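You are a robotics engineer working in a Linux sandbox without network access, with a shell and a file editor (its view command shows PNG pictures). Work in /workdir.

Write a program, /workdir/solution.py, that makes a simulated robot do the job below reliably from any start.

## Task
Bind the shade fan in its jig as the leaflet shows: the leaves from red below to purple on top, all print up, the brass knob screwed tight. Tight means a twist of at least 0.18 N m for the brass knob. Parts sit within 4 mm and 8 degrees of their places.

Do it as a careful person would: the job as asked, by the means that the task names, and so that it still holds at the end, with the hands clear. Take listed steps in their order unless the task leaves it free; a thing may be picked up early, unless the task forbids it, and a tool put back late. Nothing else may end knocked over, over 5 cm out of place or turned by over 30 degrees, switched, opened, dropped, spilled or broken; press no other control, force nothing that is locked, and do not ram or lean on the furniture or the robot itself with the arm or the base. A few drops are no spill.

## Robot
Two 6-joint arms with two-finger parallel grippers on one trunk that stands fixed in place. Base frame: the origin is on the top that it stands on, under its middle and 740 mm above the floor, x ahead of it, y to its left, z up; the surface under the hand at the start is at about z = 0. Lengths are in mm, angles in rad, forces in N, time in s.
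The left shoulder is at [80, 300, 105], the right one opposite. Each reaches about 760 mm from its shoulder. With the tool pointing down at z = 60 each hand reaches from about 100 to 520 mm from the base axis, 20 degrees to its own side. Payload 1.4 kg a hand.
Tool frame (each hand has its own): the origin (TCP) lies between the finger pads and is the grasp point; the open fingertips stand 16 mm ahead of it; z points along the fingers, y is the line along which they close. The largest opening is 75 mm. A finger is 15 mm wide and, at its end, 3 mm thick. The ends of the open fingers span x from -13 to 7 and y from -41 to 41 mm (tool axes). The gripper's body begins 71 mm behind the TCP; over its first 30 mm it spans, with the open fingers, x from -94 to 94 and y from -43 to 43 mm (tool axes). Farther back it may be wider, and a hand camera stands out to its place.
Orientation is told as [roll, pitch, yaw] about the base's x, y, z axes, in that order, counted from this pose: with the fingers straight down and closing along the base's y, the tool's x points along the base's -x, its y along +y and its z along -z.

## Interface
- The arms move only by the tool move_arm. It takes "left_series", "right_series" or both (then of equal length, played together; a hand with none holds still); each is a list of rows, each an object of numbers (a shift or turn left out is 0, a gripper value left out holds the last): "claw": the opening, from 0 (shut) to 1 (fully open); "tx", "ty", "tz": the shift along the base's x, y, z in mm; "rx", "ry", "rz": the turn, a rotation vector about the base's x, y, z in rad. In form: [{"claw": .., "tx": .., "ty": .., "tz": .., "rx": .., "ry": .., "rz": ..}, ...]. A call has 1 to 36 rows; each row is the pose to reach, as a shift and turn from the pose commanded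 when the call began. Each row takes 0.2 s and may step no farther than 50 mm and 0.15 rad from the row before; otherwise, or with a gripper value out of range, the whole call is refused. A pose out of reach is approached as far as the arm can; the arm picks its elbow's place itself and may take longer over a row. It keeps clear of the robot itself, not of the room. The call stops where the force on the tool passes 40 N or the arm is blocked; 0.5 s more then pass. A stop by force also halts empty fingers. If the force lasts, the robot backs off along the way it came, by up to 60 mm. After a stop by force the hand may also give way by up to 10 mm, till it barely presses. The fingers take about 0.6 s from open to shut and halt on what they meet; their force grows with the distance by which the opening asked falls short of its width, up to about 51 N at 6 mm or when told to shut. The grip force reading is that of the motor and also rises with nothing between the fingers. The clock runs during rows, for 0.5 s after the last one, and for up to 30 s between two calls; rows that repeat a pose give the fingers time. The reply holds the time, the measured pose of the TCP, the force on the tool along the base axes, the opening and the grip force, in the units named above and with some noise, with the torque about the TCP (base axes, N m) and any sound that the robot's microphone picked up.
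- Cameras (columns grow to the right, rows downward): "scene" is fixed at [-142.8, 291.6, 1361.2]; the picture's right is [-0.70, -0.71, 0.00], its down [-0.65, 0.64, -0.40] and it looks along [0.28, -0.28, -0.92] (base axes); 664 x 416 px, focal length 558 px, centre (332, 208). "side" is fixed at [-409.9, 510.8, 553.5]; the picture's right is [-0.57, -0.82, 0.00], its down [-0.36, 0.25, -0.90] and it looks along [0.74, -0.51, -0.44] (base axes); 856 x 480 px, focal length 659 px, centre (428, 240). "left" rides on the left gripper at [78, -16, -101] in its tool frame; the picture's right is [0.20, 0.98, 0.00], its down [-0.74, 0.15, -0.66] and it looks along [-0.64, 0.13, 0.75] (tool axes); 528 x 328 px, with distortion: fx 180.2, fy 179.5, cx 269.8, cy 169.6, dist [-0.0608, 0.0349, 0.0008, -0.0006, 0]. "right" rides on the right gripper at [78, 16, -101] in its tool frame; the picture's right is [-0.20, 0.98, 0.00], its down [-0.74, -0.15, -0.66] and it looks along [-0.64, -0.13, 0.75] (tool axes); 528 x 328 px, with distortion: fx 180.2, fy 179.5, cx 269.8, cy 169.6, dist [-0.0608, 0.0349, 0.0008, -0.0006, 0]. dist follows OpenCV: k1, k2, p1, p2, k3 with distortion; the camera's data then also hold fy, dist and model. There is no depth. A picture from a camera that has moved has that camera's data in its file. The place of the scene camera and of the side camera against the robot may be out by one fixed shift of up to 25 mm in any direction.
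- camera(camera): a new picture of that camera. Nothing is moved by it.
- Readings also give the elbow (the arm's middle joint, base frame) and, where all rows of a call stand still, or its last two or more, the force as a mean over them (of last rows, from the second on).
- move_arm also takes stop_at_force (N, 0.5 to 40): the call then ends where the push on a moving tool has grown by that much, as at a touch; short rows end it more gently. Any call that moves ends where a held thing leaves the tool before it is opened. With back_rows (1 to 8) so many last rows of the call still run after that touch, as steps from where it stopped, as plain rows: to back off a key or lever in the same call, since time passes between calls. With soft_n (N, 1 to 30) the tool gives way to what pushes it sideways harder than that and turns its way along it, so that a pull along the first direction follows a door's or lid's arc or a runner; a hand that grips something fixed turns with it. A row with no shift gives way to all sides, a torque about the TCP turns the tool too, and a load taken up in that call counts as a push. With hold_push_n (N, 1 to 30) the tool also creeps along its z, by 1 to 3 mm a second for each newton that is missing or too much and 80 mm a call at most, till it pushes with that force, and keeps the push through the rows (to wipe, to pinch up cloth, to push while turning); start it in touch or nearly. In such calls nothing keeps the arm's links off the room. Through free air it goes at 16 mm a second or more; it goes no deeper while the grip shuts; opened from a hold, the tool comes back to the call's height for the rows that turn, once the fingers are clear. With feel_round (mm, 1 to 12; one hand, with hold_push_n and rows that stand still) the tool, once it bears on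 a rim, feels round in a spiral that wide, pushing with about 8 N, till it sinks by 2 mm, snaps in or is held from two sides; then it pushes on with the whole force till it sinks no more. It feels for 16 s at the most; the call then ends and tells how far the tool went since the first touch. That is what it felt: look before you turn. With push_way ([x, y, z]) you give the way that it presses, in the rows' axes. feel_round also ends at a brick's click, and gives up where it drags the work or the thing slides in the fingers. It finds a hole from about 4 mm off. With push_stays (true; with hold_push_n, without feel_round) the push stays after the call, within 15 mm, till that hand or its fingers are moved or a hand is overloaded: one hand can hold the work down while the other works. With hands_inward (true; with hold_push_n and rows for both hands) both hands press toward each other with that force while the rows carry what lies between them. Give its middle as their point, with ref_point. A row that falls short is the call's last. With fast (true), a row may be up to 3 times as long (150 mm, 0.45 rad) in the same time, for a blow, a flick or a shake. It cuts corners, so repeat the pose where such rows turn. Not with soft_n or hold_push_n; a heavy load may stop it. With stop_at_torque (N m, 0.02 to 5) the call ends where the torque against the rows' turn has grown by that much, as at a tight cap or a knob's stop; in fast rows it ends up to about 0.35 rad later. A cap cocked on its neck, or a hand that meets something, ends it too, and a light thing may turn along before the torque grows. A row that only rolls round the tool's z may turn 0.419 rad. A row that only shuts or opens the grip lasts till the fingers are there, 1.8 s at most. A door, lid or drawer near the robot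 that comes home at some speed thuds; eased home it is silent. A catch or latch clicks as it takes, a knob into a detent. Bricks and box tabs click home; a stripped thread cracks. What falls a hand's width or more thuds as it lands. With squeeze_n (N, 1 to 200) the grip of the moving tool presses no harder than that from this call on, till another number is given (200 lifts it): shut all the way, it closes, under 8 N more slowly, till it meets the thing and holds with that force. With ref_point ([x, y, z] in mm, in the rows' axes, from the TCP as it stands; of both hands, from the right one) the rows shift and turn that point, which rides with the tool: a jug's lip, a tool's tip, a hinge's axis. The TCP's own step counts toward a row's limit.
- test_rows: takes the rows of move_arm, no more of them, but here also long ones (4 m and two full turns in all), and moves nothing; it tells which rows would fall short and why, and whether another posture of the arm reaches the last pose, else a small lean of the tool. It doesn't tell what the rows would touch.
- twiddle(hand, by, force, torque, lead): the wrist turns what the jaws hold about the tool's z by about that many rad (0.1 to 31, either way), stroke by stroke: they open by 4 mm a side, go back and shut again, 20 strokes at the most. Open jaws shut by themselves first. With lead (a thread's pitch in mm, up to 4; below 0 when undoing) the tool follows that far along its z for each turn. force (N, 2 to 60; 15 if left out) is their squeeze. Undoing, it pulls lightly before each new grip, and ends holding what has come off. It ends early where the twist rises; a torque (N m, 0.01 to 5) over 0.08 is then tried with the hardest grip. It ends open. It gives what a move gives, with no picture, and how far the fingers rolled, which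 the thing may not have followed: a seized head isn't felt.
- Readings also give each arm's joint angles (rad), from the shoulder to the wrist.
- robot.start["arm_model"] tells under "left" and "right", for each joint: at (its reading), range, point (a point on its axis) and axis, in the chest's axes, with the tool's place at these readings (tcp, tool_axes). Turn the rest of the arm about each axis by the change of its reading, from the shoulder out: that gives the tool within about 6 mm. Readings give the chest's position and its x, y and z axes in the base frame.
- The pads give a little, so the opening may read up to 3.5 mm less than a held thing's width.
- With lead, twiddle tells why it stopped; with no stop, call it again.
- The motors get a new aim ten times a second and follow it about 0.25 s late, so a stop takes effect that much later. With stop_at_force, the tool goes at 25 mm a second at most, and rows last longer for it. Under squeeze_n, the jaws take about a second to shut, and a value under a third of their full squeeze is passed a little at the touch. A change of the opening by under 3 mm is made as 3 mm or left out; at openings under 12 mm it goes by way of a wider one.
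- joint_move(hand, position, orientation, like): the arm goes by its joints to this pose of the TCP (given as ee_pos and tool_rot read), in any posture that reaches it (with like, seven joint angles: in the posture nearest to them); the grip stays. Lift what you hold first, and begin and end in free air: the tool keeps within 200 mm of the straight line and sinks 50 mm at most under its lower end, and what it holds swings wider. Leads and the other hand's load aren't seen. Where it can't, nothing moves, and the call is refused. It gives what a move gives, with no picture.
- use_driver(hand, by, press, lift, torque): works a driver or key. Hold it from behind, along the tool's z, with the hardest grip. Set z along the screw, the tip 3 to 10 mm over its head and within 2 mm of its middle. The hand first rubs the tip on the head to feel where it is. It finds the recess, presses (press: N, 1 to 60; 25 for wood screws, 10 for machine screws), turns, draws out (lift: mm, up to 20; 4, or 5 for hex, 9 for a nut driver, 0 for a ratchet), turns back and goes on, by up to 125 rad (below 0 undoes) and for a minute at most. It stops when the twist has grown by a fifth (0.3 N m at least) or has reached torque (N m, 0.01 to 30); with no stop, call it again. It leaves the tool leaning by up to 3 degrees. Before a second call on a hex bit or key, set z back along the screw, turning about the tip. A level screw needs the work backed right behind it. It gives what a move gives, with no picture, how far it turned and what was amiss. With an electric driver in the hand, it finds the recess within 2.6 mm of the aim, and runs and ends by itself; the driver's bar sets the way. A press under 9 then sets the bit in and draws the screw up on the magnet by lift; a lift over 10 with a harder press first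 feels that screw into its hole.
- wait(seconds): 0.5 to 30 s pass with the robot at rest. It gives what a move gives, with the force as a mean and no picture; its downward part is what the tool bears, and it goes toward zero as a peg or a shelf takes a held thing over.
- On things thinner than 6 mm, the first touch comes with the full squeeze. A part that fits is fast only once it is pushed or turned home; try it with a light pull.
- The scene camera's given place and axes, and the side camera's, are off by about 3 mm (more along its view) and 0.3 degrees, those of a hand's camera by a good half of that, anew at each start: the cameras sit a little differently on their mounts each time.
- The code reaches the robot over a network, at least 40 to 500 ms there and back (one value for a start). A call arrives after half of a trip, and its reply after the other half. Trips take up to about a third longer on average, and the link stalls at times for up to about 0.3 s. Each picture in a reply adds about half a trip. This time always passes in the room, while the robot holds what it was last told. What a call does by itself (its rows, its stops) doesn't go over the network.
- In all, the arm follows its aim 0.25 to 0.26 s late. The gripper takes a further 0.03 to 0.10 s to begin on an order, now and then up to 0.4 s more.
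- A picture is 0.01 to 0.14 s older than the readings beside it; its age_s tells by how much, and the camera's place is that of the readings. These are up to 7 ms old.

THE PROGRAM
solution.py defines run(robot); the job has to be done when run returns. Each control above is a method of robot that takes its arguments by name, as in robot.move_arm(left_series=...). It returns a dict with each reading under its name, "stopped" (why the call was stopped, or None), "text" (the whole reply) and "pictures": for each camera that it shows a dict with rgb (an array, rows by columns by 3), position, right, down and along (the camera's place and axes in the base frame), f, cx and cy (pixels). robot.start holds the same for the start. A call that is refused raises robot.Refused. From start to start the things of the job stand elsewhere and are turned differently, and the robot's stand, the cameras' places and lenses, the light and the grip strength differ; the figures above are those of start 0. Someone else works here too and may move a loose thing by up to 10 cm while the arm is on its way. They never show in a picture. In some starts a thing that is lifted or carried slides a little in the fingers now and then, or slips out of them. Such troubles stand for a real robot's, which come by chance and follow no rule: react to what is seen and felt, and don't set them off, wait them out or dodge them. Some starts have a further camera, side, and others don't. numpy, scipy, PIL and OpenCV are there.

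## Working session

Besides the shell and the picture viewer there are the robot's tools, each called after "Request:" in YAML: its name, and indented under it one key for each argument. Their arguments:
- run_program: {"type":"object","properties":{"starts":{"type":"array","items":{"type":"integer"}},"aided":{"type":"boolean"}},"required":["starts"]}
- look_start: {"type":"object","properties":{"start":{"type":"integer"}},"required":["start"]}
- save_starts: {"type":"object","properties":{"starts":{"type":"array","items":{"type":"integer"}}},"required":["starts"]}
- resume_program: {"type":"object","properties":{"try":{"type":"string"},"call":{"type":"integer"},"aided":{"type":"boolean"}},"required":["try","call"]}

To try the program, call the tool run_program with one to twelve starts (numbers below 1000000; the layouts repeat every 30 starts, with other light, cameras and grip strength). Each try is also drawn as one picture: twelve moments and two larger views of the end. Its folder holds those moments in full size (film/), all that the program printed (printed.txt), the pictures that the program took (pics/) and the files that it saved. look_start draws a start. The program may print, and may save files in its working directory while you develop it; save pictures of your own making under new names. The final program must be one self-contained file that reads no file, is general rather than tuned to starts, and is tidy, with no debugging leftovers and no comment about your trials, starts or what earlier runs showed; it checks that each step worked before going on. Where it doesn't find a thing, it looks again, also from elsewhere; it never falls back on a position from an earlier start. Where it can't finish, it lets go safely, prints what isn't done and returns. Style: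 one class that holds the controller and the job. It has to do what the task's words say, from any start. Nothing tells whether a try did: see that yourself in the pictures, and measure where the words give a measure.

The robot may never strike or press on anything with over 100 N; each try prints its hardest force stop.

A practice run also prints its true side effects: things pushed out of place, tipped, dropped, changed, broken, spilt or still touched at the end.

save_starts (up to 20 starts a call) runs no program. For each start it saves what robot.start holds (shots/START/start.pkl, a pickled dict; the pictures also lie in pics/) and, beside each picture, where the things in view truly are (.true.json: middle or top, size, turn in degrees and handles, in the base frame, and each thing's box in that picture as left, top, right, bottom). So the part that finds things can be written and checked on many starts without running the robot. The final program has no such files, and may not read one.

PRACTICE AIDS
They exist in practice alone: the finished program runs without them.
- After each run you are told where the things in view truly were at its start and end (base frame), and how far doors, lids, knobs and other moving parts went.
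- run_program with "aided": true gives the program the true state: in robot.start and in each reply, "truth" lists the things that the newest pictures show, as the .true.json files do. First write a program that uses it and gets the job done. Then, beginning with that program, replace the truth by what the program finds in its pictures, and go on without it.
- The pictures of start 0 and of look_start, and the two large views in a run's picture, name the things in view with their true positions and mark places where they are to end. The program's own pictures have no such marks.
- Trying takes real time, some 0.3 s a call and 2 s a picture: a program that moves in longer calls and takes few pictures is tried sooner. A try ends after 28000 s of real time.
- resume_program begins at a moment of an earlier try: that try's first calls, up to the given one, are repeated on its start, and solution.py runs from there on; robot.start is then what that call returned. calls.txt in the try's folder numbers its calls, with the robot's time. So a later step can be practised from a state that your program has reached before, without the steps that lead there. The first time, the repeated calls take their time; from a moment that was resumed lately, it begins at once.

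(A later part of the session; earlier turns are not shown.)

```bash
cd /workdir && sed -n 1,520p src/d_job.py
```

```text
# ---------------------------------------------------------------- ways to hold the things

TIPS = np.array([(7, 0, 16), (-5, 0, 16)], float)  # front and back of the fingertips, in the tool's frame


def hand_points(opening):
    """Points on the outside of the hand; all but the fingertips carry a margin."""
    back = [(-14, 9), (-24, -2), (-34, -13), (-45, -22), (-58, -30), (-72, -38), (-97, -44)]
    finger = [(x, y, 16) for x in (7, 1, -5) for y in (0, 4)] + [(x, y, z) for x, z in back for y in (0, 9)]
    finger += [(9, 8, 0), (9, 14, -20), (9, 20, -40), (-20, 16, -30), (-40, 20, -50)]
    outline = [(-97, -60), (-97, -100), (0, -62), (45, -62), (100, -80), (105, -130)]
    body = [(x, y, z) for x, z in outline for y in (0, 43)]
    half = np.r_[np.array(finger, float) + (0, opening / 2, 0), body]
    return np.r_[half, half * (1, -1, 1)]


def grip_at(point, yaw, tilt, depth):
    """The tool's pose with this point so deep in the fingers; yaw and tilt are in degrees."""
    R = turn(UP * np.radians(yaw)) @ turn([0, -np.radians(tilt), 0]) @ DOWN
    return pose(R, np.array(point) - depth * R[:, 2])


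def grips_of(name, roll=0):
    """The ways to hold a thing that has rolled so far, each with its cost: poses of the tool in the thing's frame."""
    if roll:
        if name != 'knob':
            ways = [(x, yaw, tilt) for x, yaw in ((-10, 0), (10, 180)) for tilt in (25, 30, 35, 40)]
        elif abs(roll) > 2:
            ways = [(0, yaw, tilt) for yaw in range(0, 360, 15) for tilt in (30, 35, 40)]
        else:
            ways = [(0, yaw, 0) for yaw in (90, 270)]
        return [(40 - tilt, rolled(name, -roll) @ grip_at((x, 0, TOPS.get(name, THICK) / 2), yaw, tilt, 10))
                for x, yaw, tilt in ways]
    if name == 'knob':
        return [(2 * abs(tilt), grip_at((0, 0, 6), yaw, tilt, 10) @ shift(x=-3 * (tilt < 0)))
                for yaw in range(0, 360, 15) for tilt in (-22, -11, 0, 10, 20, 30)]
    if name == 'back cover':
        return [(abs(tilt) + .3 * abs(yaw - 180), grip_at(HOLE + UP * 29, yaw, tilt, 8))
                for yaw in range(0, 360, 15) for tilt in range(-10, 41, 10)]
    return [(abs(tilt) + cost, grip_at((x, 0, 2), yaw, tilt, 9))
            for x, yaw, cost in ((-20, 0, 0), (2, 180, 12), (20, 0, 30), (-25, 180, 30), (30, 180, 30))
            for tilt in range(-10, 36, 5)]


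def suits_jig(name, grip):
    """Whether a thing that is held like this can be seen well enough, with the fingers clear of the jig's pins."""
    if grip[2, 2] > -.5:
        return False
    if name == 'knob':
        return -.17 < grip[2, 0] < .45
    if name == 'back cover':
        return abs(grip[2, 0]) < .3
    x = apply(grip, TIPS.mean(0))[0]
    return -34 < x < -5 if grip[0, 0] < 0 else -16 < x < 22


def overhang(name, grip):
    """How far the fingertips stand out below a thing that is held like this."""
    half = TOPS.get(name, THICK) / 2
    return 0 if name == 'back cover' else max(0, abs(apply(grip, TIPS)[:, 2] - half).max() - half)


def lies_low(name, T):
    """Whether a thing lies on the table itself, so that the fingers can't reach below it."""
    half = TOPS.get(name, THICK) / 2
    return apply(T, UP * half)[2] - half < 8


def tipping(name, grip):
    """Where the tool lets go of an overturned thing so that it tips onto its underside, in its frame after that."""
    tilt = np.degrees(np.arctan2(-grip[2, 0], -grip[2, 2]))
    tilt = np.clip(tilt, -45, 45) if name == 'knob' else tilt + 74
    T = grip_at((0, 0, 0), np.degrees(np.arctan2(-grip[0, 1], grip[1, 1])), tilt, 0)
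    corners = apply(T @ inv(grip), body_of(name))
    foot = corners[:, 2].argmin()
    height = max(1 - corners[foot, 2], 6 - apply(T, hand_points(60))[:, 2].min())
    return shift(*(body_of(name) - corners)[foot, :2], height) @ T


def width_of(name):
    return {'knob': 2 * KNOB_RADIUS, 'back cover': 6}.get(name, WIDTH)


# ---------------------------------------------------------------- the job

HANDS = ('left', 'right')
STICTION = np.array([6, 11, -10, 7, 7, 8]) * 1e-3  # how far each joint's aim must lead before it moves
CRUISE = 135  # the tool's height on its way
MARGIN = 9  # room to spare between the hand and the rest of the robot
PATIENCE = 4500  # seconds after which no new go at a thing begins
AREA = np.array([(-20, -720), (520, 720)])  # where things can be reached
MAP = np.array([(-80, -800), (760, 800)])  # where things may be in the way
NEAR = (.025, .025, .03, 5, 5, 3), (10, 4, 2, 2)  # spread and reaches of a fit after a short move
STEADY = (.004, .004, .008, 1.5, 1.5, .7), (5, 2, 2)  # the same from a posture that has been surveyed
STRIDE = .135  # the knob's turn in one row
CAUGHT = 6  # the turn after which the knob has surely caught the thread
TIGHT = .29  # the twist that the knob is given beyond the wrist's friction, in N m
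SPOTS = np.stack(np.mgrid[-10:10.1:.25, -10:10.1:.25], -1)  # places round the tip of the post


def clears_pole(arm, q):
    """Whether the wrist's motor and the hand stay off the pole that leans back from the trunk."""
    tool, _, axes = chain(arm, q)
    points = np.r_[[apply(tool, arm.wrist) + 72 * arm.sign[1] * axes[4]], apply(tool, hand_points(50))]
    gaps = np.hypot(points[:, 0] + .27 * (points[:, 2] - 90).clip(0), points[:, 1])
    return gaps[0] > 68 and gaps[1:].min() > 38


def alike(T, U, limit):
    """Whether two poses are about the same."""
    return norm((T - U)[:3] * (60, 60, 60, 1)) < limit


def belief_round(spot, spread):
    """A map of SPOTS that tells how likely each is, for something that should be at this spot."""
    return (1 + (norm(SPOTS - spot, axis=2) / spread) ** 2 / 6) ** -4


class FanBinder:
    """Drives the arms and does the job. A step that fails raises RuntimeError and is tried anew;
    LookupError means that the job can't be finished."""

    def __init__(self, robot):
        self.robot, self.now = robot, robot.start
        chest = np.array(robot.start['chest position'])
        self.arms = {hand: make_arm(robot.start['arm_model'][hand], chest) for hand in HANDS}
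        self.aims = {hand: self.joints(hand) for hand in HANDS}
        self.mounts = {hand: inv(self.tool(hand)) @ make_view(robot.start['pictures'][hand]).pose for hand in HANDS}
        self.hand, self.parked = HANDS[0], set()
        self.load = self.held = None  # what the working hand holds, and the tool's pose in that thing's frame

        self.places = {}  # the poses of the jig and of the things that are not in it yet
        self.scene_shift = np.eye(4)  # by how much the scene camera's given place is out
        self.bare = self.clutter = None  # maps of the free table, and of how high other things may stand
        self.layers, self.top = 0, None  # how many plates are in the jig, and the pose of the uppermost one there
        self.post = HOLE + UP * (SEAT + POST)  # the tip of the post in the jig's frame

        self.sights = {}  # where each hand has seen the thing whose turn it is
        self.tried, self.barred, self.rests = [], [], []  # tool poses used and refused for it, and where it has lain
        self.margin = MARGIN

        self.stroke = []  # poses at the tip of the post through which the hand turns the knob
        self.turns = 0  # how far the knob has been turned
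        self.bias, self.tips = 0, -4  # where the knob's axis lies between the fingers; their height over the post

    # ------------------------------------------------------------ moving

    @property
    def arm(self):
        return self.arms[self.hand]

    def joints(self, hand):
        return np.array(self.now[hand + '_joint angles'])[JOINTS]

    def tool(self, hand):
        R = Rotation.from_euler('xyz', self.now[hand + '_tool_rot']).as_matrix()
        return pose(R @ DOWN, self.now[hand + '_ee_pos'])

    def opening(self):
        return self.now[self.hand + '_grip_width']

    def holds(self, name):
        """Whether the fingers stand as wide apart as this thing."""
        return abs(self.opening() - width_of(name) + .7) < 2.6

    def series(self, route, opening=None):
        """The rows for move_arm that lead through these joint angles."""
        start, turned, rows = forward(self.arm, self.aims[self.hand]), np.zeros(3), []
        for q in route:
            T = forward(self.arm, q)
            least = rotation_vector(T @ inv(start))
            turned = min((least + 2 * np.pi * k * unit(least) for k in (0, -1, 1)), key=lambda v: norm(v - turned))
            values = np.r_[T[:3, 3] - start[:3, 3], turned]
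            rows.append(dict(zip(('tx', 'ty', 'tz', 'rx', 'ry', 'rz'), values.tolist())))
            if opening is not None:
                rows[-1]['claw'] = opening / 75
        return {self.hand + '_series': rows}

    def play(self, route, opening=None, **options):
        """Takes the working hand through these joint angles, one row for each."""
        self.parked.discard(self.hand)
        for first in range(0, len(route), 36):
            part = route[first:first + 36]
            self.now = self.robot.move_arm(**self.series(part, opening), **options)
            self.aims[self.hand] = part[-1].copy()
            short = re.search(r'out of reach\D*(\d*)', self.now['text'])
            if short:
                self.barred.append((self.hand, forward(self.arm, part[:int(short.group(1) or 0) or None][-1]), 20))
            if self.now['stopped'] or short:
                self.aims[self.hand] = self.joints(self.hand)
                raise RuntimeError('the arm stopped: %s' % (self.now['stopped'] or 'out of reach'))

    def move(self, marks, pace=25, settle=False, **options):
        """Moves through these joint angles; to settle, it ends with a dying shake that frees the sticking joints."""
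        route, before = [], self.aims[self.hand]
        for q in marks:
            for count in range(1, 200):
                part = [before + (q - before) * i / count for i in range(count + 1)]
                poses = [forward(self.arm, p) for p in part]
                if all(norm(A[:3, 3] - B[:3, 3]) < pace and norm(rotation_vector(A @ inv(B))) < .14
                       for A, B in zip(poses, poses[1:])):
                    break
            route, before = route + part[1:], q
        if settle:
            route += [before + STICTION * size for size in (2.6, -2.4, 2.1, -1.9, 1.7, -1.4, 1.2, -1, 0)]
        self.play(route, **options)
        if settle:
            off = self.joints(self.hand) - self.aims[self.hand]
            if abs(off).max() > .06:
                raise RuntimeError('something holds the hand back')
            self.aims[self.hand] += off - .6 * np.clip(off, -.006, .006)

    def go(self, T, **options):
        self.move([lean_to_reach(self.arm, T)], **options)

    def grip(self, opening, **options):
        self.play([self.aims[self.hand]] * 2, opening, **options)

    def dipped(self, q, depth, point=(0, 0, 0)):
        """The joint angles at which a point that rides with the tool has sunk this far by the shoulder alone."""
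        T, points, axes = chain(self.arm, q)
        return q + np.eye(6)[1] * depth / -np.cross(axes[1], apply(T, point) - points[1])[2]

    def poise(self, T, height, point=(0, 0, 0), **options):
        """Settles where a dip by this height leads to the pose."""
        self.move([self.dipped(lean_to_reach(self.arm, T), -height, point)], pace=12, settle=True, **options)

    def dip(self, depth, point=(0, 0, 0)):
        """Sinks by the shoulder alone, so that the other joints stay where they have settled."""
        q = self.aims[self.hand].copy()
        q[1] = self.joints(self.hand)[1] + STICTION[1]
        self.move([self.dipped(q, depth, point)], pace=3)

    def aloft(self, T):
        """Joint angles above this pose at which the hand and its load pass over the work and round the robot."""
        load = apply(inv(self.held), body_of(self.load)) if self.load else TIPS
        T = shift(z=max(0, CRUISE - T[2, 3])) @ T
        for _ in range(8):
            q = lean_to_reach(self.arm, T)
            points, hand = (apply(forward(self.arm, q), part) for part in (load, hand_points(60)))
            push = np.r_[0., 0., max(0, 86 - points[:, 2].min(), 86 - hand[:, 2].min())]
            for centre, room in ((np.zeros(2), 65), (self.arm.base, 85)):
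                push[:2] += unit(T[:2, 3] - centre) * max(0, room - norm(points[:, :2] - centre, axis=1).min())
            if norm(push) < 1:
                break
            T = shift(*push) @ T
        return q

    def way(self, start, end):
        """Joint angles from above one pose to above another, as straight as the arm's own base allows."""
        ends = [self.aloft(start), self.aloft(end)]
        a, b = (forward(self.arm, q)[:3, 3] - np.r_[self.arm.base, 0] for q in ends)
        angles = np.arctan2([a[1], b[1]], [a[0], b[0]])
        least = min(norm(a[:2]), norm(b[:2]), 240)
        count = int(max(norm(b - a) / 42, abs(ends[1] - ends[0]).sum() / .25)) + 1
        marks = []
        for part in np.arange(1, count) / count:
            point, angle = a + part * (b - a), angles[0] + part * (angles[1] - angles[0])
            point[:2] = self.arm.base + max(norm(point[:2]), least) * np.array([np.cos(angle), np.sin(angle)])
            marks.append(self.aloft(pose(forward(self.arm, ends[0] + part * (ends[1] - ends[0]))[:3, :3], point)))
        return [ends[0]] + marks + [ends[1]]

    def rise(self):
        """Goes straight up to the height for travelling."""
        T = forward(self.arm, self.aims[self.hand])
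        marks = [lean_to_reach(self.arm, shift(z=z) @ T) for z in (12, 28, 50) if T[2, 3] + z < CRUISE - 10]
        self.move(marks + [self.aloft(T)])

    def travel(self, T, **options):
        """Goes to a place high above this pose, and makes up for the sag there."""
        if forward(self.arm, self.aims[self.hand])[2, 3] < CRUISE - 30:
            self.rise()
        marks = self.way(forward(self.arm, self.aims[self.hand]), T)
        self.move(marks, pace=25 if self.load else 46, **options)
        off = self.joints(self.hand) - marks[-1]
        if abs(off).max() > .03:
            self.aims[self.hand] += off
            self.move(marks[-1:])
            stuck = abs(self.joints(self.hand) - marks[-1] - off) < .4 * abs(off)
            self.aims[self.hand] -= off * stuck

    def is_barred(self, hand, T):
        """Whether the robot has refused about this pose."""
        return any(other == hand and alike(T, U, limit) for other, U, limit in self.barred)

    def tries(self, hand, T, limit):
        """How often this hand has been at about this pose for the thing in hand."""
        return sum(other == hand and alike(T, U, limit) for other, U in self.tried)

    def allows(self, route):
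        """Asks the robot whether it would follow these joint angles."""
        return not self.robot.test_rows(**self.series(route)).get(self.hand + ' hand would fall short')

    def back_out(self):
        """Gets the hand off a pose so near to the robot that it may not rise straight up."""
        T = forward(self.arm, self.aims[self.hand])
        ways = [(0, 0)] + [way for size in (8, 18, 32) for way in ring(np.zeros(3), size, 8)[:, :2]]
        for way in ways:
            route = [lean_to_reach(self.arm, shift(*way, z) @ T) for z in (12, 28, 50)]
            if self.allows(route):
                return self.play(route[:1]) if any(way) else None

    def passes(self, T, margin=0):
        """Tells whether the hand can get to this pose, and that far round it, without meeting the robot."""
        marks = self.way(forward(self.arm, self.aims[self.hand]), T)
        round_it = [shift(*margin * way) @ T for way in np.array([(0, 0), (1, 0), (0, 1), (-1, 0), (0, -1)])]
        route = marks[:-1:len(marks) // 30 + 1] + marks[-1:] + [lean_to_reach(self.arm, U) for U in round_it]
        if all(clears_pole(self.arm, q) for q in route[1:]) and self.allows(route):
            return True
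        self.barred.append((self.hand, T, 3 + self.margin))
        return False

    def relax(self):
        """Settles for less room round the hand from now on."""
        self.barred, self.margin = [], self.margin / 3

    def narrow(self, name):
        """The opening with which the fingers go down beside a thing."""
        return max(34, width_of(name) + (18 if self.margin == MARGIN else 13))

    def wide(self, name):
        """The opening on the way to a thing: full for the sake of the view, unless room is short."""
        return 75 if self.margin == MARGIN else self.narrow(name)

    def park(self):
        """Swings the working hand out to its own side, clear of the work and of the scene camera's view."""
        side = 1 if self.hand == 'left' else -1
        if self.hand not in self.parked:
            self.travel(level(*(self.arm.base + (-30, side * 260)), CRUISE, side * 1.7) @ pose(DOWN))
            self.parked.add(self.hand)

    def use(self, hand):
        """Makes this the working hand, with the other one parked."""
        self.hand = HANDS[1 - HANDS.index(hand)]
        self.park()
        self.hand = hand

    # ------------------------------------------------------------ looking

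    def look(self):
        """A new view from the working hand."""
        view = make_view(self.robot.camera(camera=self.hand)['pictures'][self.hand])
        view.tool = view.pose @ inv(self.mounts[self.hand])
        cover_gripper(view, view.tool, self.opening())
        return view

    def overview(self, picture=None):
        """A view from the scene camera."""
        view = make_view(picture or self.robot.camera(camera='scene')['pictures']['scene'])
        view.pose = self.scene_shift @ view.pose
        cover(view, corners_of((-42, -42, 0), (42, 42, 95)))
        for hand in HANDS:
            cover_arm(view, self.arms[hand], self.joints(hand))
        return view

    def filled(self):
        """How many plates lie in the jig, counting one that doesn't lie right yet."""
        stray = [T for name, T in self.places.items() if name in PLATES[self.layers:][:1] and name != self.load]
        return self.layers + sum(norm((T - self.places['jig'])[:2, 3]) < 45 for T in stray if 'jig' in self.places)

    def spot(self, view, name):
        """Where the scene camera may show a thing; the less striking ones are sought apart from the known ones."""
        view = SimpleNamespace(**{**vars(view), 'free': view.free.copy()})
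        for other, T in self.places.items():
            if other != name and name not in LEAVES:
                cover(view, apply(T, body_of(other)), 1)
        return hints(view, name, self.filled(), *AREA)

    def explore(self):
        """Maps the table with the scene camera, with the arms in two places, and sets that camera right by the jig."""
        views = [self.overview(self.robot.start['pictures']['scene'])]
        for self.hand in HANDS:
            self.park()
        views.append(self.overview())
        for name in LEAVES + ['jig', 'front cover', 'back cover', 'knob']:
            score, T = max((self.spot(view, name)[0] for view in views), key=lambda found: found[0])
            if score > .4:
                self.places[name] = T
        rough = self.places.get('jig')
        self.locate('jig')
        if rough is not None and norm(self.places['jig'][:2, 3] - rough[:2, 3]) < 40:
            self.scene_shift = shift(*(self.places['jig'] - rough)[:2, 3])
            self.places = {name: T if name == 'jig' else self.scene_shift @ T for name, T in self.places.items()}
        for view in views:
            view.pose = self.scene_shift @ view.pose
        busy, seen = np.swapaxes([occupied(view, *MAP) for view in views], 0, 1)
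        busy, seen = busy.any(0) & (busy | ~seen).all(0), seen.any(0)
        self.bare, strange = seen & ~busy, np.uint8(busy)
        for name, T in self.places.items():
            outline = apply(T, body_of(name) + 14 * np.sign(body_of(name)))[:, :2]
            cv2.fillConvexPoly(strange, cv2.convexHull(np.int32((outline - MAP[0]) / CELL)[:, ::-1].copy()), 0)
        self.clutter = 1.4 * CELL * (cv2.distanceTransform(strange, cv2.DIST_L2, 3) - 1).clip(0)

    def hover(self, point, spared):
        """Brings a hand's camera over this point, in a new way each time if it can; spared hands come last."""
        options = []
        for hand, arm in self.arms.items():
            out = point[:2] - arm.base
            radius = min(max(norm(out), 175), 135 + .6 * norm(out))
            for roll in np.arange(-3, 4) * .6 if norm(out) < 620 else []:
                T = level(*(arm.base + radius * unit(out)), CRUISE, np.arctan2(out[1], out[0]) + roll) @ pose(DOWN)
                T = T @ shift(x=10)
                cost = radius / 10 + 4 * abs(roll) + self.crowding(T, 75) / 4 + 5 * (hand != self.hand)
                options.append((cost + 100 * (hand in spared) + 4 * self.tries(hand, T, 30), hand, T))
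        for _, hand, T in sorted(options, key=lambda option: option[0]):
            self.use(hand)
            if self.passes(T):
                self.tried.append((hand, T))
                self.travel(T, opening=75)
                return True
        return False

    def guesses(self, name):
        """Places to look for a thing: where it was, where the scene camera hints at it, then everywhere."""
        if name in self.places:
            yield self.places[name]
        self.park()
        view = self.overview()
        yield from (T for score, T in self.spot(view, name) if score > .2)
        middle = self.places.get(name, self.places.get('jig', shift(250)))[:2, 3]
        spots = [(x, y) for x in (110, 260, 410) for y in range(-630, 631, 180) if abs(abs(y) - 300) > 100 or x > 150]

        def remoteness(spot):
            return norm(spot - middle) + 400 * plan_view(view, np.subtract(spot, 80), np.add(spot, 80), 0)[1].mean()

        yield from (shift(*spot) for spot in sorted(spots, key=remoteness))

    def locate(self, name):
        """Finds a thing with a hand's camera, looking from right above it."""
        spared = list(self.sights) if name != 'jig' and self.margin < MARGIN else []
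        for guess in self.guesses(name):
            if name == 'jig' and self.layers:
                guess = pose(self.places[name][:3, :3], guess[:3, 3])
            for attempt in range(3):
                if not self.hover(guess[:3, 3], spared):
                    break
                view = self.look()
                T = recognise(view, name, guess, self.filled(), self.top)
                if T is None:
                    break
                if norm((T - guess)[:2, 3]) < 30 * (1 + attempt):
                    self.places[name] = T
                    return view
                guess = T
        raise LookupError('the %s is nowhere to be seen' % name)

    def refind(self, view, name, doubt=None):
        """Brings the place of a thing up to date from this picture; doubt: how far off it may be, if that is known."""
        was = self.places[name]
        found = doubt and fit(view, name, shape_of(name, self.filled(), self.top), was, *doubt)
        T = found.pose if found and found.share > .5 else recognise(view, name, was, self.filled(), self.top, 60)
        if T is not None:
            self.places[name] = T
        if T is None or norm((T - was)[:3, 3]) > (25 if doubt else 70) or norm(rotation_vector(T @ inv(was))) > .3:
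            raise RuntimeError('the %s is not where it was' % name)
        return T

    def find_top(self, view):
        """Finds how the uppermost plate lies in the jig, which then helps to find the jig."""
        self.top, name = None, PLATES[self.layers - 1]
        for doubt in (NEAR, None):
            jig = self.refind(view, 'jig', doubt)
            found = fit(view, name, shape_of(name), jig @ shift(z=SEAT + THICK * (self.layers - 1)),
                        (1e-4, 1e-4, .02, 2, 2, .01), (5, 2, 2))
            if found.share > .55:
                self.top = inv(jig) @ found.pose
                break
        return self.refind(view, 'jig', NEAR)

    def find_load(self, view, least=.45):
        """Finds how the hand holds its load now, and marks what the load hides. A slip has to show clearly."""
        if not self.holds(self.load):
            raise RuntimeError('the %s is not in the fingers' % self.load)
        shape = seen_from(self.held, shape_of(self.load))
        shape = plain(shape) if 'cover' in self.load else shape
        best = fit(view, self.load, shape, view.tool, (.004, .03, .004, 1, .3, .7), (4, 2, 2))
        spread = (.03, .05, .05, 2, 2.5, 2.5) if self.load == 'back cover' else (.03, .05, .025, 4, 2.5, 3)
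        pivot, slides = shift(z=9), (0,) if self.load in ('knob', 'back cover') else (0, 12, -12)
        for pitch, slide in [(p, s) for p in (0, .15, -.15, .3, -.3, .5, -.5) for s in slides]:
            guess = view.tool @ pivot @ pose(turn([0, pitch, 0]), (slide, 0, 0)) @ inv(pivot)
            found = fit(view, self.load, shape, guess, spread, (14, 5, 2, 2))
            if found.share > best.share + .06 and found.score > best.score:
                best = found
            if best.share > .68:
                break
        if best.share < least:
            raise RuntimeError('the %s lies askew in the fingers' % self.load)
        T = best.pose @ inv(self.held)
        self.held = inv(T) @ view.tool
        cover(view, apply(T, body_of(self.load)))
        return T

    def watch(self, view=None):
        """The load's pose in the jig's frame."""
        view = view or self.look()
        T = self.find_load(view)
        return inv(self.refind(view, 'jig', STEADY)) @ T

    # ------------------------------------------------------------ planning

    def crowding(self, T, opening):
        """The cost of a pose of the hand near the trunk or an arm's base."""
        points = apply(T, hand_points(opening))
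        centres = [(0, 0)] + [arm.base for arm in self.arms.values()]
        return 2 * max(0, 90 - min(norm(points[:, :2] - centre, axis=1).min() for centre in centres))

    def strain(self, hand, T, opening=50):
        """The cost of a pose for this arm; infinite where it can't be reached."""
        q = inverse(self.arms[hand], T)
        room = slack(self.arms[hand], q)
        if room < .07 or norm(T[:2, 3]) < 220 and not clears_pole(self.arms[hand], q):
            return np.inf
        return 3 / room + self.crowding(T, opening)

    def heights(self, points, but):
        """How high things stand under these points; what is unknown is taken to rise steeply from its outline."""
        cells = np.clip(np.round((points[:, :2] - MAP[0]) / CELL), 0, np.array(self.clutter.shape) - 1).astype(int)
        tops = self.clutter[cells[:, 0], cells[:, 1]]
```

```bash
cd /workdir && sed -n 521,1032p src/d_job.py
```

```text
        for name, T in self.places.items():
            x, y, _ = apply(inv(level(*T[:3, 3], yaw_of(T))), points).T
            for x0, y0, length, width, top in blocks_of(name, self.layers) if name != but else []:
                tops = np.maximum(tops, (T[2, 3] + top) * ((abs(x - x0) < length + 3) & (abs(y - y0) < width + 3)))
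        return tops

    def hindrance(self, name, hand, T):
        """The cost of taking or leaving a thing with the tool at this pose."""
        cost = self.strain(hand, T)
        if cost < np.inf:
            points = apply(T, hand_points(width_of(name) + 18))
            cost += 4 * np.maximum(self.heights(points, name) - points[:, 2].clip(0), 0).max()
        return cost

    def on_post(self, z, yaw):
        """A pose on the axis of the post, in the jig's frame."""
        return level(self.post[0], self.post[1], z, yaw)

    def turned(self, yaw):
        """The knob's pose, as it starts on the post, at this yaw in the jig."""
        return self.places['jig'] @ self.on_post(SEAT + POST - 3, yaw)

    def sweep(self, hand, grip):
        """The yaws in the jig, in clockwise order, through which this hand can turn the knob in one stroke."""
        yaws, best, row = -np.arange(0, 4 * np.pi, STRIDE), [], []
        for yaw in yaws:
            T = self.turned(yaw) @ grip
            row = row + [yaw] if self.strain(hand, T) < 130 and not self.is_barred(hand, T) else []
            best = max(best, row, key=len)
        return best[max(0, len(best) - 21) // 2:][:21]

    def goal(self, name, hand, grip):
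        """Where a thing is in the jig's frame as it meets the tip of the post, or None if it can't get there."""
        if name == 'knob':
            yaws = self.sweep(hand, grip)
            return self.on_post(self.post[2], yaws[0]) if len(yaws) > 4 else None
        if name == 'back cover':
            return shift(z=self.post[2])
        return self.on_post(self.post[2], np.arctan2(-self.post[1], PINS[0][0] - self.post[0])) @ pose(t=-HOLE)

    def placing(self, name, hand, grip):
        """The cost of bringing a thing, held like this, into the jig."""
        if not suits_jig(name, grip):
            return np.inf
        if name == 'knob':
            count = len(self.sweep(hand, grip))
            return 3 * (21 - count) if count > 4 else np.inf
        return max(self.strain(hand, self.places['jig'] @ shift(z=z) @ grip) for z in (SEAT + THICK * self.layers, 73))

    def plan(self, name):
        """Chooses a hand and a grip, and tells whether they serve all the way into the jig."""
        options, costs = [], {}
        places = {hand: self.sights.get(hand, self.places[name]) for hand in HANDS}
        for hand in HANDS:
            for cost, grip in grips_of(name, roll_of(places[hand])):
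                T = places[hand] @ grip
                cost += self.hindrance(name, hand, T) + 5 * (hand != self.hand) + 25 * self.tries(hand, T, 20)
                if cost < np.inf:
                    key = hand, tuple(grip[2, :3].round(2)) if name == 'knob' else len(options)
                    if key not in costs:
                        costs[key] = self.placing(name, hand, grip)
                    options += [(cost + costs[key], hand, grip, True), (cost + 200, hand, grip, False)]
        for cost, hand, grip, direct in sorted(options, key=lambda option: option[0]):
            goal = self.goal(name, hand, grip) if direct and cost < np.inf else None
            poses = [places[hand] @ grip] + ([] if goal is None else [self.places['jig'] @ goal @ grip])
            if cost < np.inf and not any(self.is_barred(hand, T) for T in poses):
                self.use(hand)
                if abs(self.opening() - self.wide(name)) > 4:
                    self.grip(self.wide(name))
                if all(self.passes(T, self.margin) for T in poses):
                    self.places[name] = places[hand]
                    return grip, goal is not None
        self.relax()
        raise RuntimeError('the %s is out of reach' % name)

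    def resting_places(self, grip):
        """Places to leave the load with this grip, best first: where it came from, then bare spots of the table."""
        name, origin, jig = self.load, self.places[self.load], self.places['jig']
        busy, seen = occupied(self.overview(), *MAP)
        room = cv2.distanceTransform(np.uint8(self.bare & ~(busy & seen)), cv2.DIST_L2, 3) * CELL
        spine = [(x, 0, 0) for x in ((0,) if name == 'knob' else np.linspace(-62, 62, 7))]
        places = []
        for x in range(100, 440, 20):
            for y in range(-640, 641, 20):
                apart = min(norm(((x, y) - arm.base) * (1, .7)) for arm in self.arms.values())
                cost = norm((x, y) - jig[:2, 3]) / 20 + 2 * max(0, 150 - apart)
                for yaw in np.radians(np.arange(0, 360, 15)):
                    T = level(x, y, 0, yaw)
                    cells = np.round((apply(T, spine)[:, :2] - MAP[0]) / CELL).astype(int)
                    gap = room[cells[:, 0], cells[:, 1]].min()
                    if gap > 32:
                        places.append((cost + 3 * max(0, 52 - gap), T))
        if origin[2, 2] > .997 and origin[2, 3] < 21 and norm((origin - jig)[:2, 3]) > 90:
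            places.append((-50, origin))
        onward = [(cost + self.placing(name, hand, hold), hand, hold) for hand in HANDS
                  for cost, hold in grips_of(name) if abs(hold[2, 0]) < (.1 if name in ('knob', 'back cover') else .3)]
        onward = [option for option in onward if option[0] < np.inf]
        ranked = []
        for cost, T in sorted(places, key=lambda place: place[0]):
            if len(ranked) > 8 and cost > ranked[8][0] - 10:
                break
            cost += self.hindrance(name, self.hand, T @ grip) + 30 * sum(alike(T, U, 45) for U in self.rests)
            if cost < np.inf:
                cost += min([300] + [more + self.strain(hand, T @ hold) for more, hand, hold in onward])
                ranked = sorted(ranked + [(cost, T)], key=lambda place: place[0])
        return [T for _, T in ranked[:12]]

    # ------------------------------------------------------------ taking and leaving

    def take(self, name, grip):
        """Grips a thing, looking at it twice on the way down."""
        self.tried.append((self.hand, self.places[name] @ grip))
        self.sights.pop(self.hand, None)
        self.travel(self.places[name] @ grip @ shift(z=-90 * (grip[2, 2] > .5)), opening=self.wide(name))
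        T = self.sights[self.hand] = self.refind(self.look(), name)
        self.grip(self.narrow(name))
        if self.strain(self.hand, T @ grip) == np.inf or not self.passes(T @ grip, self.margin / 2):
            raise RuntimeError('the %s cannot be taken like this' % name)
        across = (T @ grip)[:3, 1]
        self.go(shift(*35 * unit(UP - across * across[2])) @ T @ grip)
        T = self.refind(self.look(), name, NEAR)
        on_table = lies_low(name, T) and name != 'back cover'
        self.poise(shift(z=overhang(name, grip) * on_table) @ T @ grip, 7)
        self.dip(10 if on_table else 7)
        held = inv(T) @ self.tool(self.hand)
        held[:3, 3] -= held[:3, 1] * (held[:3, 1] @ (held[:3, 3] - grip[:3, 3]))
        self.sights = {}
        self.grip(0, squeeze_n=35)
        if not self.holds(name):
            raise RuntimeError('the fingers missed the %s' % name)
        self.load, self.held = name, held

    def let_go(self):
        self.grip(self.narrow(self.load))
        self.load = self.held = None
        self.rise()

    def put_down(self):
        """Leaves the load where it can be taken anew; if it lay overturned, it is tipped right side up."""
        name, origin = self.load, self.places[self.load]

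        def release(T):
            if roll_of(origin) and not roll_of(T):
                return T @ tipping(name, self.held)
            return shift(z=overhang(name, self.held) * lies_low(name, T) - 2) @ T @ self.held

        for T in self.resting_places(release(np.eye(4))) + [origin] * bool(roll_of(origin)):
            if self.passes(release(T), self.margin / 2):
                self.travel(release(T))
                self.find_load(self.look(), 0)
                self.go(shift(z=25) @ release(T))
                self.go(release(T), pace=5)
                self.places[name] = T
                return self.let_go()
        raise LookupError('there is no room to put the %s down' % name)

    # ------------------------------------------------------------ working in the jig

    def survey(self, name, grip):
        """With the empty hand: finds the post, and the jig as it shows from where this thing will go on."""
        seat = shift(z=8) @ self.goal(name, self.hand, grip) @ grip
        self.travel(self.places['jig'] @ seat, opening=self.wide(name))
        self.refind(self.look(), 'jig')
        if self.layers and self.filled() == self.layers:
            aside = self.places['jig'] @ shift(*(self.post - apply(seat, (30, 0, 12)))[:2], 8) @ seat
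            if self.strain(self.hand, aside) < 45 and not self.is_barred(self.hand, aside):
                self.go(aside)
            view = self.look()
            jig = self.find_top(view)
            tip = fit(view, 'post', lambda eye: post_shape(self.layers, eye), jig @ pose(t=self.post),
                      (.005, .005, .001, 1, 1, .1), (3, 2, 2))
            if tip.share > .5:
                self.post[:2] += .8 * (apply(inv(jig), tip.pose[:3, 3]) - self.post)[:2]
        if name == 'knob':
            return self.survey_stroke(grip)
        self.go(self.places['jig'] @ seat)
        self.refind(self.look(), 'jig', NEAR)

    def survey_stroke(self, grip):
        """With the empty hand: where the tip of the post shows from each part of a stroke that turns the knob."""
        yaws, tips = [], []
        while not yaws or not all(self.passes(self.turned(yaw) @ grip, self.margin) for yaw in yaws[-1:] + yaws[:-1:4]):
            yaws = self.sweep(self.hand, grip)
            if len(yaws) < 5:
                self.relax()
                raise RuntimeError('the hand cannot turn the knob')
        marks = np.linspace(yaws[-1], yaws[0], len(yaws) // 6 + 3)
        for yaw in marks:
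            seat = self.places['jig'] @ self.on_post(self.post[2] + 8, yaw) @ grip
            if tips:
                self.go(seat)
            else:
                self.travel(seat, opening=self.wide('knob'))
                self.go(self.refind(self.look(), 'jig') @ self.on_post(self.post[2] + 8, yaw) @ grip)
            tips.append(apply(self.refind(self.look(), 'jig', NEAR), self.post))
        curve = np.polyfit(marks, tips, 2)
        self.stroke = [pose(self.places['jig'][:3, :3] @ turn(UP * yaw), np.polyval(curve, yaw)) for yaw in yaws]

    def approach(self, goal):
        """Brings the load over the jig."""
        self.travel(self.places['jig'] @ goal @ self.held)
        self.find_load(self.look())
        self.go(self.places['jig'] @ shift(z=14) @ goal @ self.held)
        self.watch()

    def check_reach(self):
        """Makes sure that the load can still go in the way it is held now."""
        if self.placing(self.load, self.hand, self.held) == np.inf:
            raise RuntimeError('the %s has shifted too far in the fingers' % self.load)

    def seat_cover(self):
        """Lowers the back cover between the jig's pins."""
        self.approach(shift(z=self.post[2]))
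        marks = np.array([(-64, 0, 0), (60, 0, 0)])
        for height in (72, 42):
            for _ in range(6):
                self.check_reach()
                self.go(self.places['jig'] @ shift(z=height) @ self.held, pace=12, settle=True)
                if abs(apply(self.watch(), marks) - marks)[:, :2].max() < 1.4:
                    break
        self.go(self.places['jig'] @ shift(z=SEAT - 3) @ self.held, pace=6)

    def align(self, goal, hole, belief, drift):
        """Settles where a dip has good odds to meet the post; tells where the hole will land, and from what height."""
        odds = cv2.GaussianBlur(belief, (0, 0), 3)
        best = SPOTS[np.unravel_index(odds.argmax(), odds.shape)]
        for attempt in range(10):
            self.check_reach()
            point = apply(inv(self.held), hole)
            self.poise(self.places['jig'] @ shift(*best - drift) @ goal @ self.held, 4.5, point)
            seen = self.watch()
            off, q = apply(seen, hole) - (*self.post[:2], goal[2, 3]), self.joints(self.hand)
            before, after = (apply(inv(self.places['jig']) @ forward(self.arm, p), point)
                             for p in (q, self.dipped(q, off[2] + 1, point)))
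            landing = (off + after - before)[:2] + drift
            worth = odds.flat[norm(SPOTS - landing, axis=2).argmin()] / odds.max()
            swing = abs(apply(seen, (PINS[0][0], 0, 0))[1]) if self.load != 'knob' else 0
            if worth > .85 - .05 * attempt and swing < 1.6 + .06 * attempt and 1 < off[2] < 9:
                break
        return landing, off[2]

    def touch(self, goal, hole, belief, drift=0):
        """Dips the load onto the post; tells where its hole should land, where it has got, and the tool's height."""
        landing, height = self.align(goal, hole, belief, drift)
        self.dip(height + goal[2, 3] - self.post[2] + 7.5, apply(inv(self.held), hole))
        view = self.look()
        return landing, apply(self.watch(view), hole) - self.post, view.tool[2, 3]

    def back_off(self):
        self.go(shift(z=12) @ forward(self.arm, self.aims[self.hand]), pace=6)
        self.watch()

    def thread(self, goal):
        """Brings the load's hole onto the post; each miss tells where the post is not.

        The knob sinks only a little, and the camera tells its distance poorly. So it first touches the
        tip beside its hole, to learn how high that is by the joints and how high it seems."""
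        self.approach(goal)
        sight = apply(goal @ self.held, self.mounts[self.hand][:3, 3]) - self.post
        knob, slant = self.load == 'knob', sight[:2] / sight[2]
        hole = np.zeros(3) if knob else HOLE
        seems, heights, drift, odds = [-.8], [], np.zeros(2), 1
        if knob:
            _, landed, height = self.touch(shift(z=1.5) @ goal, hole, belief_round(7 * (goal @ self.held)[:2, 1], 2.5))
            seems.append(landed[2])
            heights.append(height)
            self.back_off()
        for _ in range(20 if knob else 12):
            error = np.clip(np.median(seems), -4, 4)
            belief = odds * (belief_round(.8 * error * slant, 1.3) if knob else belief_round(-.4 * slant, 1))
            landing, landed, height = self.touch(shift(z=np.clip(seems[-1], 0, 4) * knob) @ goal, hole, belief, drift)
            if (height < np.percentile(heights, 75) - 1.5) if knob else (landed[2] < min(error, -.8) - 2.5):
                return shift(*landed[:2]) @ goal
            seems.append(landed[2])
            heights.append(height)
            odds = odds * (1 - .85 / (1 + np.exp((norm(SPOTS - landed[:2], axis=2) - 1.1) / .25)))
            drift = np.clip(drift + .4 * (landed[:2] - landing), -1.5, 1.5)
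            self.back_off()
        raise RuntimeError('the %s does not go onto the post' % self.load)

    def lay_plate(self):
        """Threads a leaf or the front cover and lowers it onto the stack."""
        aim = self.thread(self.goal(self.load, self.hand, self.held))
        low = SEAT + THICK * self.layers + overhang(self.load, self.held) + 1 - self.post[2]
        if low < -10:
            start = self.joints(self.hand)
            q = lean_to_reach(self.arm, self.places['jig'] @ shift(z=low) @ aim @ self.held)
            self.move([q + np.clip(3 * (q - start), -abs(STICTION), abs(STICTION))], pace=5)

    def ease_plate(self):
        """Moves a plate that is on the post off the pin that holds it up, and down onto the stack."""
        way = np.clip(40 * self.watch()[:2, 2], -2.5, 2.5)
        self.go(self.places['jig'] @ shift(*way, SEAT + THICK * self.layers) @ self.held, pace=2, settle=True)

    def check_plate(self, name, above):
        """Makes sure that this plate lies flat in its place on the stack."""
        place = shift(z=SEAT + THICK * self.layers)
        self.top = None
        slop = 2.8 if self.layers == 2 else 4.5 if self.layers == 1 else 5.5
        for height in (12, 40, 25):
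            self.go(self.places['jig'] @ shift(z=height) @ above, opening=self.wide(name))
            view = self.look()
            jig = self.refind(view, 'jig', NEAR)
            found = fit(view, name, shape_of(name), jig @ place, (.04, .03, .02, 2.5, 2, 2.5), (8, 3, 2, 2))
            self.places[name] = found.pose
            off = apply(inv(jig) @ found.pose, body_of(name)) - apply(place, body_of(name))
            if is_good(view, name, found) and abs(off[:, :2]).max() < 3.6 and off[:, 2].max() < slop:
                return
        raise RuntimeError('the %s does not lie right' % name)

    def route(self, grip, z=0):
        """Joint angles for a stroke that turns the knob; grip: the tool's pose at the tip of the post."""
        return [lean_to_reach(self.arm, T @ shift(z=z) @ grip) for T in self.stroke]

    def turn_knob(self, route):
        """Follows a stroke; tells how many steps the hand got through, and whether the fingers slipped."""
        try:
            self.move(route)
        except RuntimeError:
            steps, slipped = self.progress(route), 'left the tool' in self.now['text']
            if not slipped:
                self.stroke = self.stroke[:max(5, steps)]
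            return steps, slipped
        return len(route) - 1, False

    def progress(self, route):
        """The step of a stroke that the hand has got to."""
        return int(np.argmin([norm(q - self.aims[self.hand]) for q in route]))

    def start_knob(self):
        """Sets the knob on the post and gives it its first turn."""
        self.bias, self.turns = np.clip(apply(inv(self.held), (0, 0, 6))[1], -3.5, 3.5), 0
        self.thread(self.on_post(self.post[2], yaw_of(inv(self.places['jig']) @ self.stroke[0])))
        self.follow_post(1)
        self.turn_knob(self.route(inv(self.stroke[0]) @ self.tool(self.hand), -4))
        self.places['knob'] = self.tool(self.hand) @ inv(self.held)
        self.let_go()

    def follow_post(self, part):
        """Shifts the stroke toward where the post was last seen from its beginning."""
        drift = part * (apply(self.places['jig'], self.post) - self.stroke[0][:3, 3])
        self.stroke = [shift(*drift) @ T for T in self.stroke]

    def knob_gap(self):
        """How far the knob stands above the front cover, if it shows on the post."""
        view = self.look()
        jig = self.refind(view, 'jig', NEAR)
        found = fit(view, 'knob', knob_shape, jig @ self.on_post(62, 0), (.01, .01, .001, .7, .7, 3), (6, 2, 2))
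        self.places['knob'] = found.pose
        x, y, z = apply(inv(jig), found.pose[:3, 3])
        if is_good(view, 'knob', found) and norm((x, y) - self.post[:2]) < 4:
            return z - SEAT - THICK * self.layers
        return np.nan

    def twist(self):
        """The torque with which the hand tightens."""
        return self.now[self.hand + '_moment'][2]

    def strive(self, route, **options):
        """Plays these rows with the knob in hand; tells whether its twist or a slip has ended them."""
        try:
            self.play(route, **options)
        except RuntimeError:
            reason = re.search('torque|left the tool', self.now['stopped'] or '')
            if not reason:
                raise
            return reason.group()
        return None

    def tighten(self, route, enough):
        """Turns slowly till the twist rises, then on in small steps; tells whether it got to be enough."""
        slowly = [a + (b - a) * part for a, b in zip(route, route[1:]) for part in (1 / 3, 2 / 3, 1)][:36]
        if self.strive(slowly, stop_at_torque=.2) == 'torque' and abs(self.joints(self.hand) - route[-1])[5] > .25:
            axis = shift(y=self.bias)
            start = forward(self.arm, self.aims[self.hand]) @ axis
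            for angle in np.arange(1, 17) * .02:
                q = lean_to_reach(self.arm, start @ level(0, 0, 0, angle) @ inv(axis))
                if self.strive([q] * 3) or not self.holds('knob'):
                    break
                if self.twist() > enough:
                    return True
        return False

    def screw_knob(self, seen_on_post):
        """Turns the knob down with a light grip that slips at the end, then tight with a firm one."""
        grip = pose(DOWN) @ shift(0, -self.bias, -16)
        self.survey_stroke(grip)
        gaps, friction, seated = [9], [.05], False
        while self.turns < 110:
            gaps.append(self.knob_gap())
            if np.isnan(gaps[-1]) and self.turns < CAUGHT and not seen_on_post:
                raise RuntimeError('the knob is not on the post')
            self.follow_post(.5)
            firm = seated or all(gap < .6 for gap in gaps[-3:]) or self.turns > 42
            self.move(self.route(grip, self.tips + 3 * (self.turns < 9))[:1], pace=8, settle=True, opening=44)
            self.grip(0, squeeze_n=200 if firm else 12)
            route, idle = self.route(grip, self.tips), np.clip(np.median(friction), .03, .15)
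            if self.holds('knob') and not firm:
                seated = self.turn_knob(route)[1] or self.twist() > idle + .1
                friction += [self.twist()] * int(gaps[-1] > 1.5 and not seated)
            elif self.holds('knob') and self.tighten(route, TIGHT + idle):
                self.grip(self.narrow('knob'))
                self.go(shift(z=12) @ forward(self.arm, self.aims[self.hand]))
                if self.knob_gap() > 3 and self.turns < 28:
                    raise RuntimeError('the knob jams above the cover')
                return
            steps = self.progress(route)
            self.turns += STRIDE * steps
            if not self.holds('knob'):
                self.tips += 2 * np.sign(self.opening() - 2 * KNOB_RADIUS)
                if not -9 < self.tips < 3:
                    self.turns, self.tips = 0, -4
                    raise RuntimeError('the fingers miss the knob')
            self.grip(self.narrow('knob'))
            self.move(self.route(grip, 4)[steps::-1])
        raise LookupError('the knob does not get tight')

    # ------------------------------------------------------------ the whole job

    def sits_on_post(self, view, name):
        """Whether a thing, just found in this picture, is on the post; its distance from the camera is told poorly."""
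        hole = apply(self.places[name], HOLE * (name != 'knob'))
        if name == 'back cover' or roll_of(self.places[name]) or norm(hole - apply(self.places['jig'], self.post)) > 70:
            return False
        eye, hole = apply(inv(self.refind(view, 'jig')), [view.pose[:3, 3], hole])
        seats = [(*self.post[:2], SEAT + THICK * self.layers + z) for z in range(9)]
        miss = norm(np.cross(seats - eye, unit(hole - eye)), axis=1).min()
        return miss < 6 and (name == 'knob' or hole[2] < self.post[2] - 7)

    def fit_in(self, name):
        """One go at a thing; tells whether it is in, or has only been put down within better reach."""
        threaded = self.turns >= CAUGHT or self.sits_on_post(self.locate(name), name)
        if threaded and name == 'knob':
            self.use(max(HANDS, key=lambda hand: len(self.sweep(hand, grip_at((0, 0, 0), 0, 0, 16)))))
            self.screw_knob(True)
            return True
        self.sights = {hand: T for hand, T in self.sights.items() if norm((T - self.places[name])[:3, 3]) < 45}
        self.sights.setdefault(self.hand, self.places[name])
        grip, direct = self.plan(name)
        self.rests += [self.places[name]] * (1 if direct else 3)
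        if direct:
            self.survey(name, grip)
        self.take(name, grip)
        if threaded and direct:
            self.ease_plate()
        else:
            self.rise()
            self.find_load(self.look())
            if not direct or self.placing(name, self.hand, self.held) == np.inf:
                self.put_down()
                return False
            if name == 'knob':
                self.start_knob()
                self.screw_knob(False)
                return True
            self.seat_cover() if name == 'back cover' else self.lay_plate()
        self.places[name] = self.places['jig'] @ shift(z=SEAT + THICK * self.layers)
        self.let_go()
        self.check_plate(name, self.goal(name, self.hand, grip) @ grip)
        del self.places[name]
        self.layers += 1
        return True

    def recover(self):
        """Gets the hand empty and up in the air."""
        self.top = None
        self.grip(None)
        if self.load and self.opening() < 2.5:
            self.places[self.load] = level(*self.tool(self.hand)[:2, 3], 0, 0)
            self.load = self.held = None
        if not self.load:
            self.grip(min(75, max(34, self.opening() + 14)))
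        self.back_out()
        self.rise()
        if self.load:
            self.put_down()

    def add(self, name):
        """Gets a thing onto the fan; after a mishap it frees the hand, looks again and has another go."""
        self.sights, self.tried, self.rests, self.barred, self.margin = {}, [], [], [], MARGIN
        trouble = None
        for go in range(1, 21):
            if self.now['clock'] > PATIENCE:
                raise LookupError('it takes too long')
            if go % 5 == 0:
                self.relax()
            try:
                if trouble:
                    self.recover()
                    self.locate('jig')
                trouble = None
                if self.fit_in(name):
                    return
            except (RuntimeError, self.robot.Refused) as error:
                trouble = error
        raise LookupError(trouble or 'the %s cannot be brought to the jig' % name)

    def run(self):
        """Binds the fan and gets the hands clear."""
        try:
            self.explore()
            for name in PLATES + ['knob']:
                self.add(name)
        except (LookupError, RuntimeError, self.robot.Refused) as error:
            print('Not done: %s (%s).' % (', '.join((PLATES + ['knob'])[self.layers:]), error))
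        for _ in range(3):
            try:
                self.recover()
                return self.park()
            except (LookupError, RuntimeError, self.robot.Refused) as error:
                print('The hand is not clear yet (%s).' % error)
```

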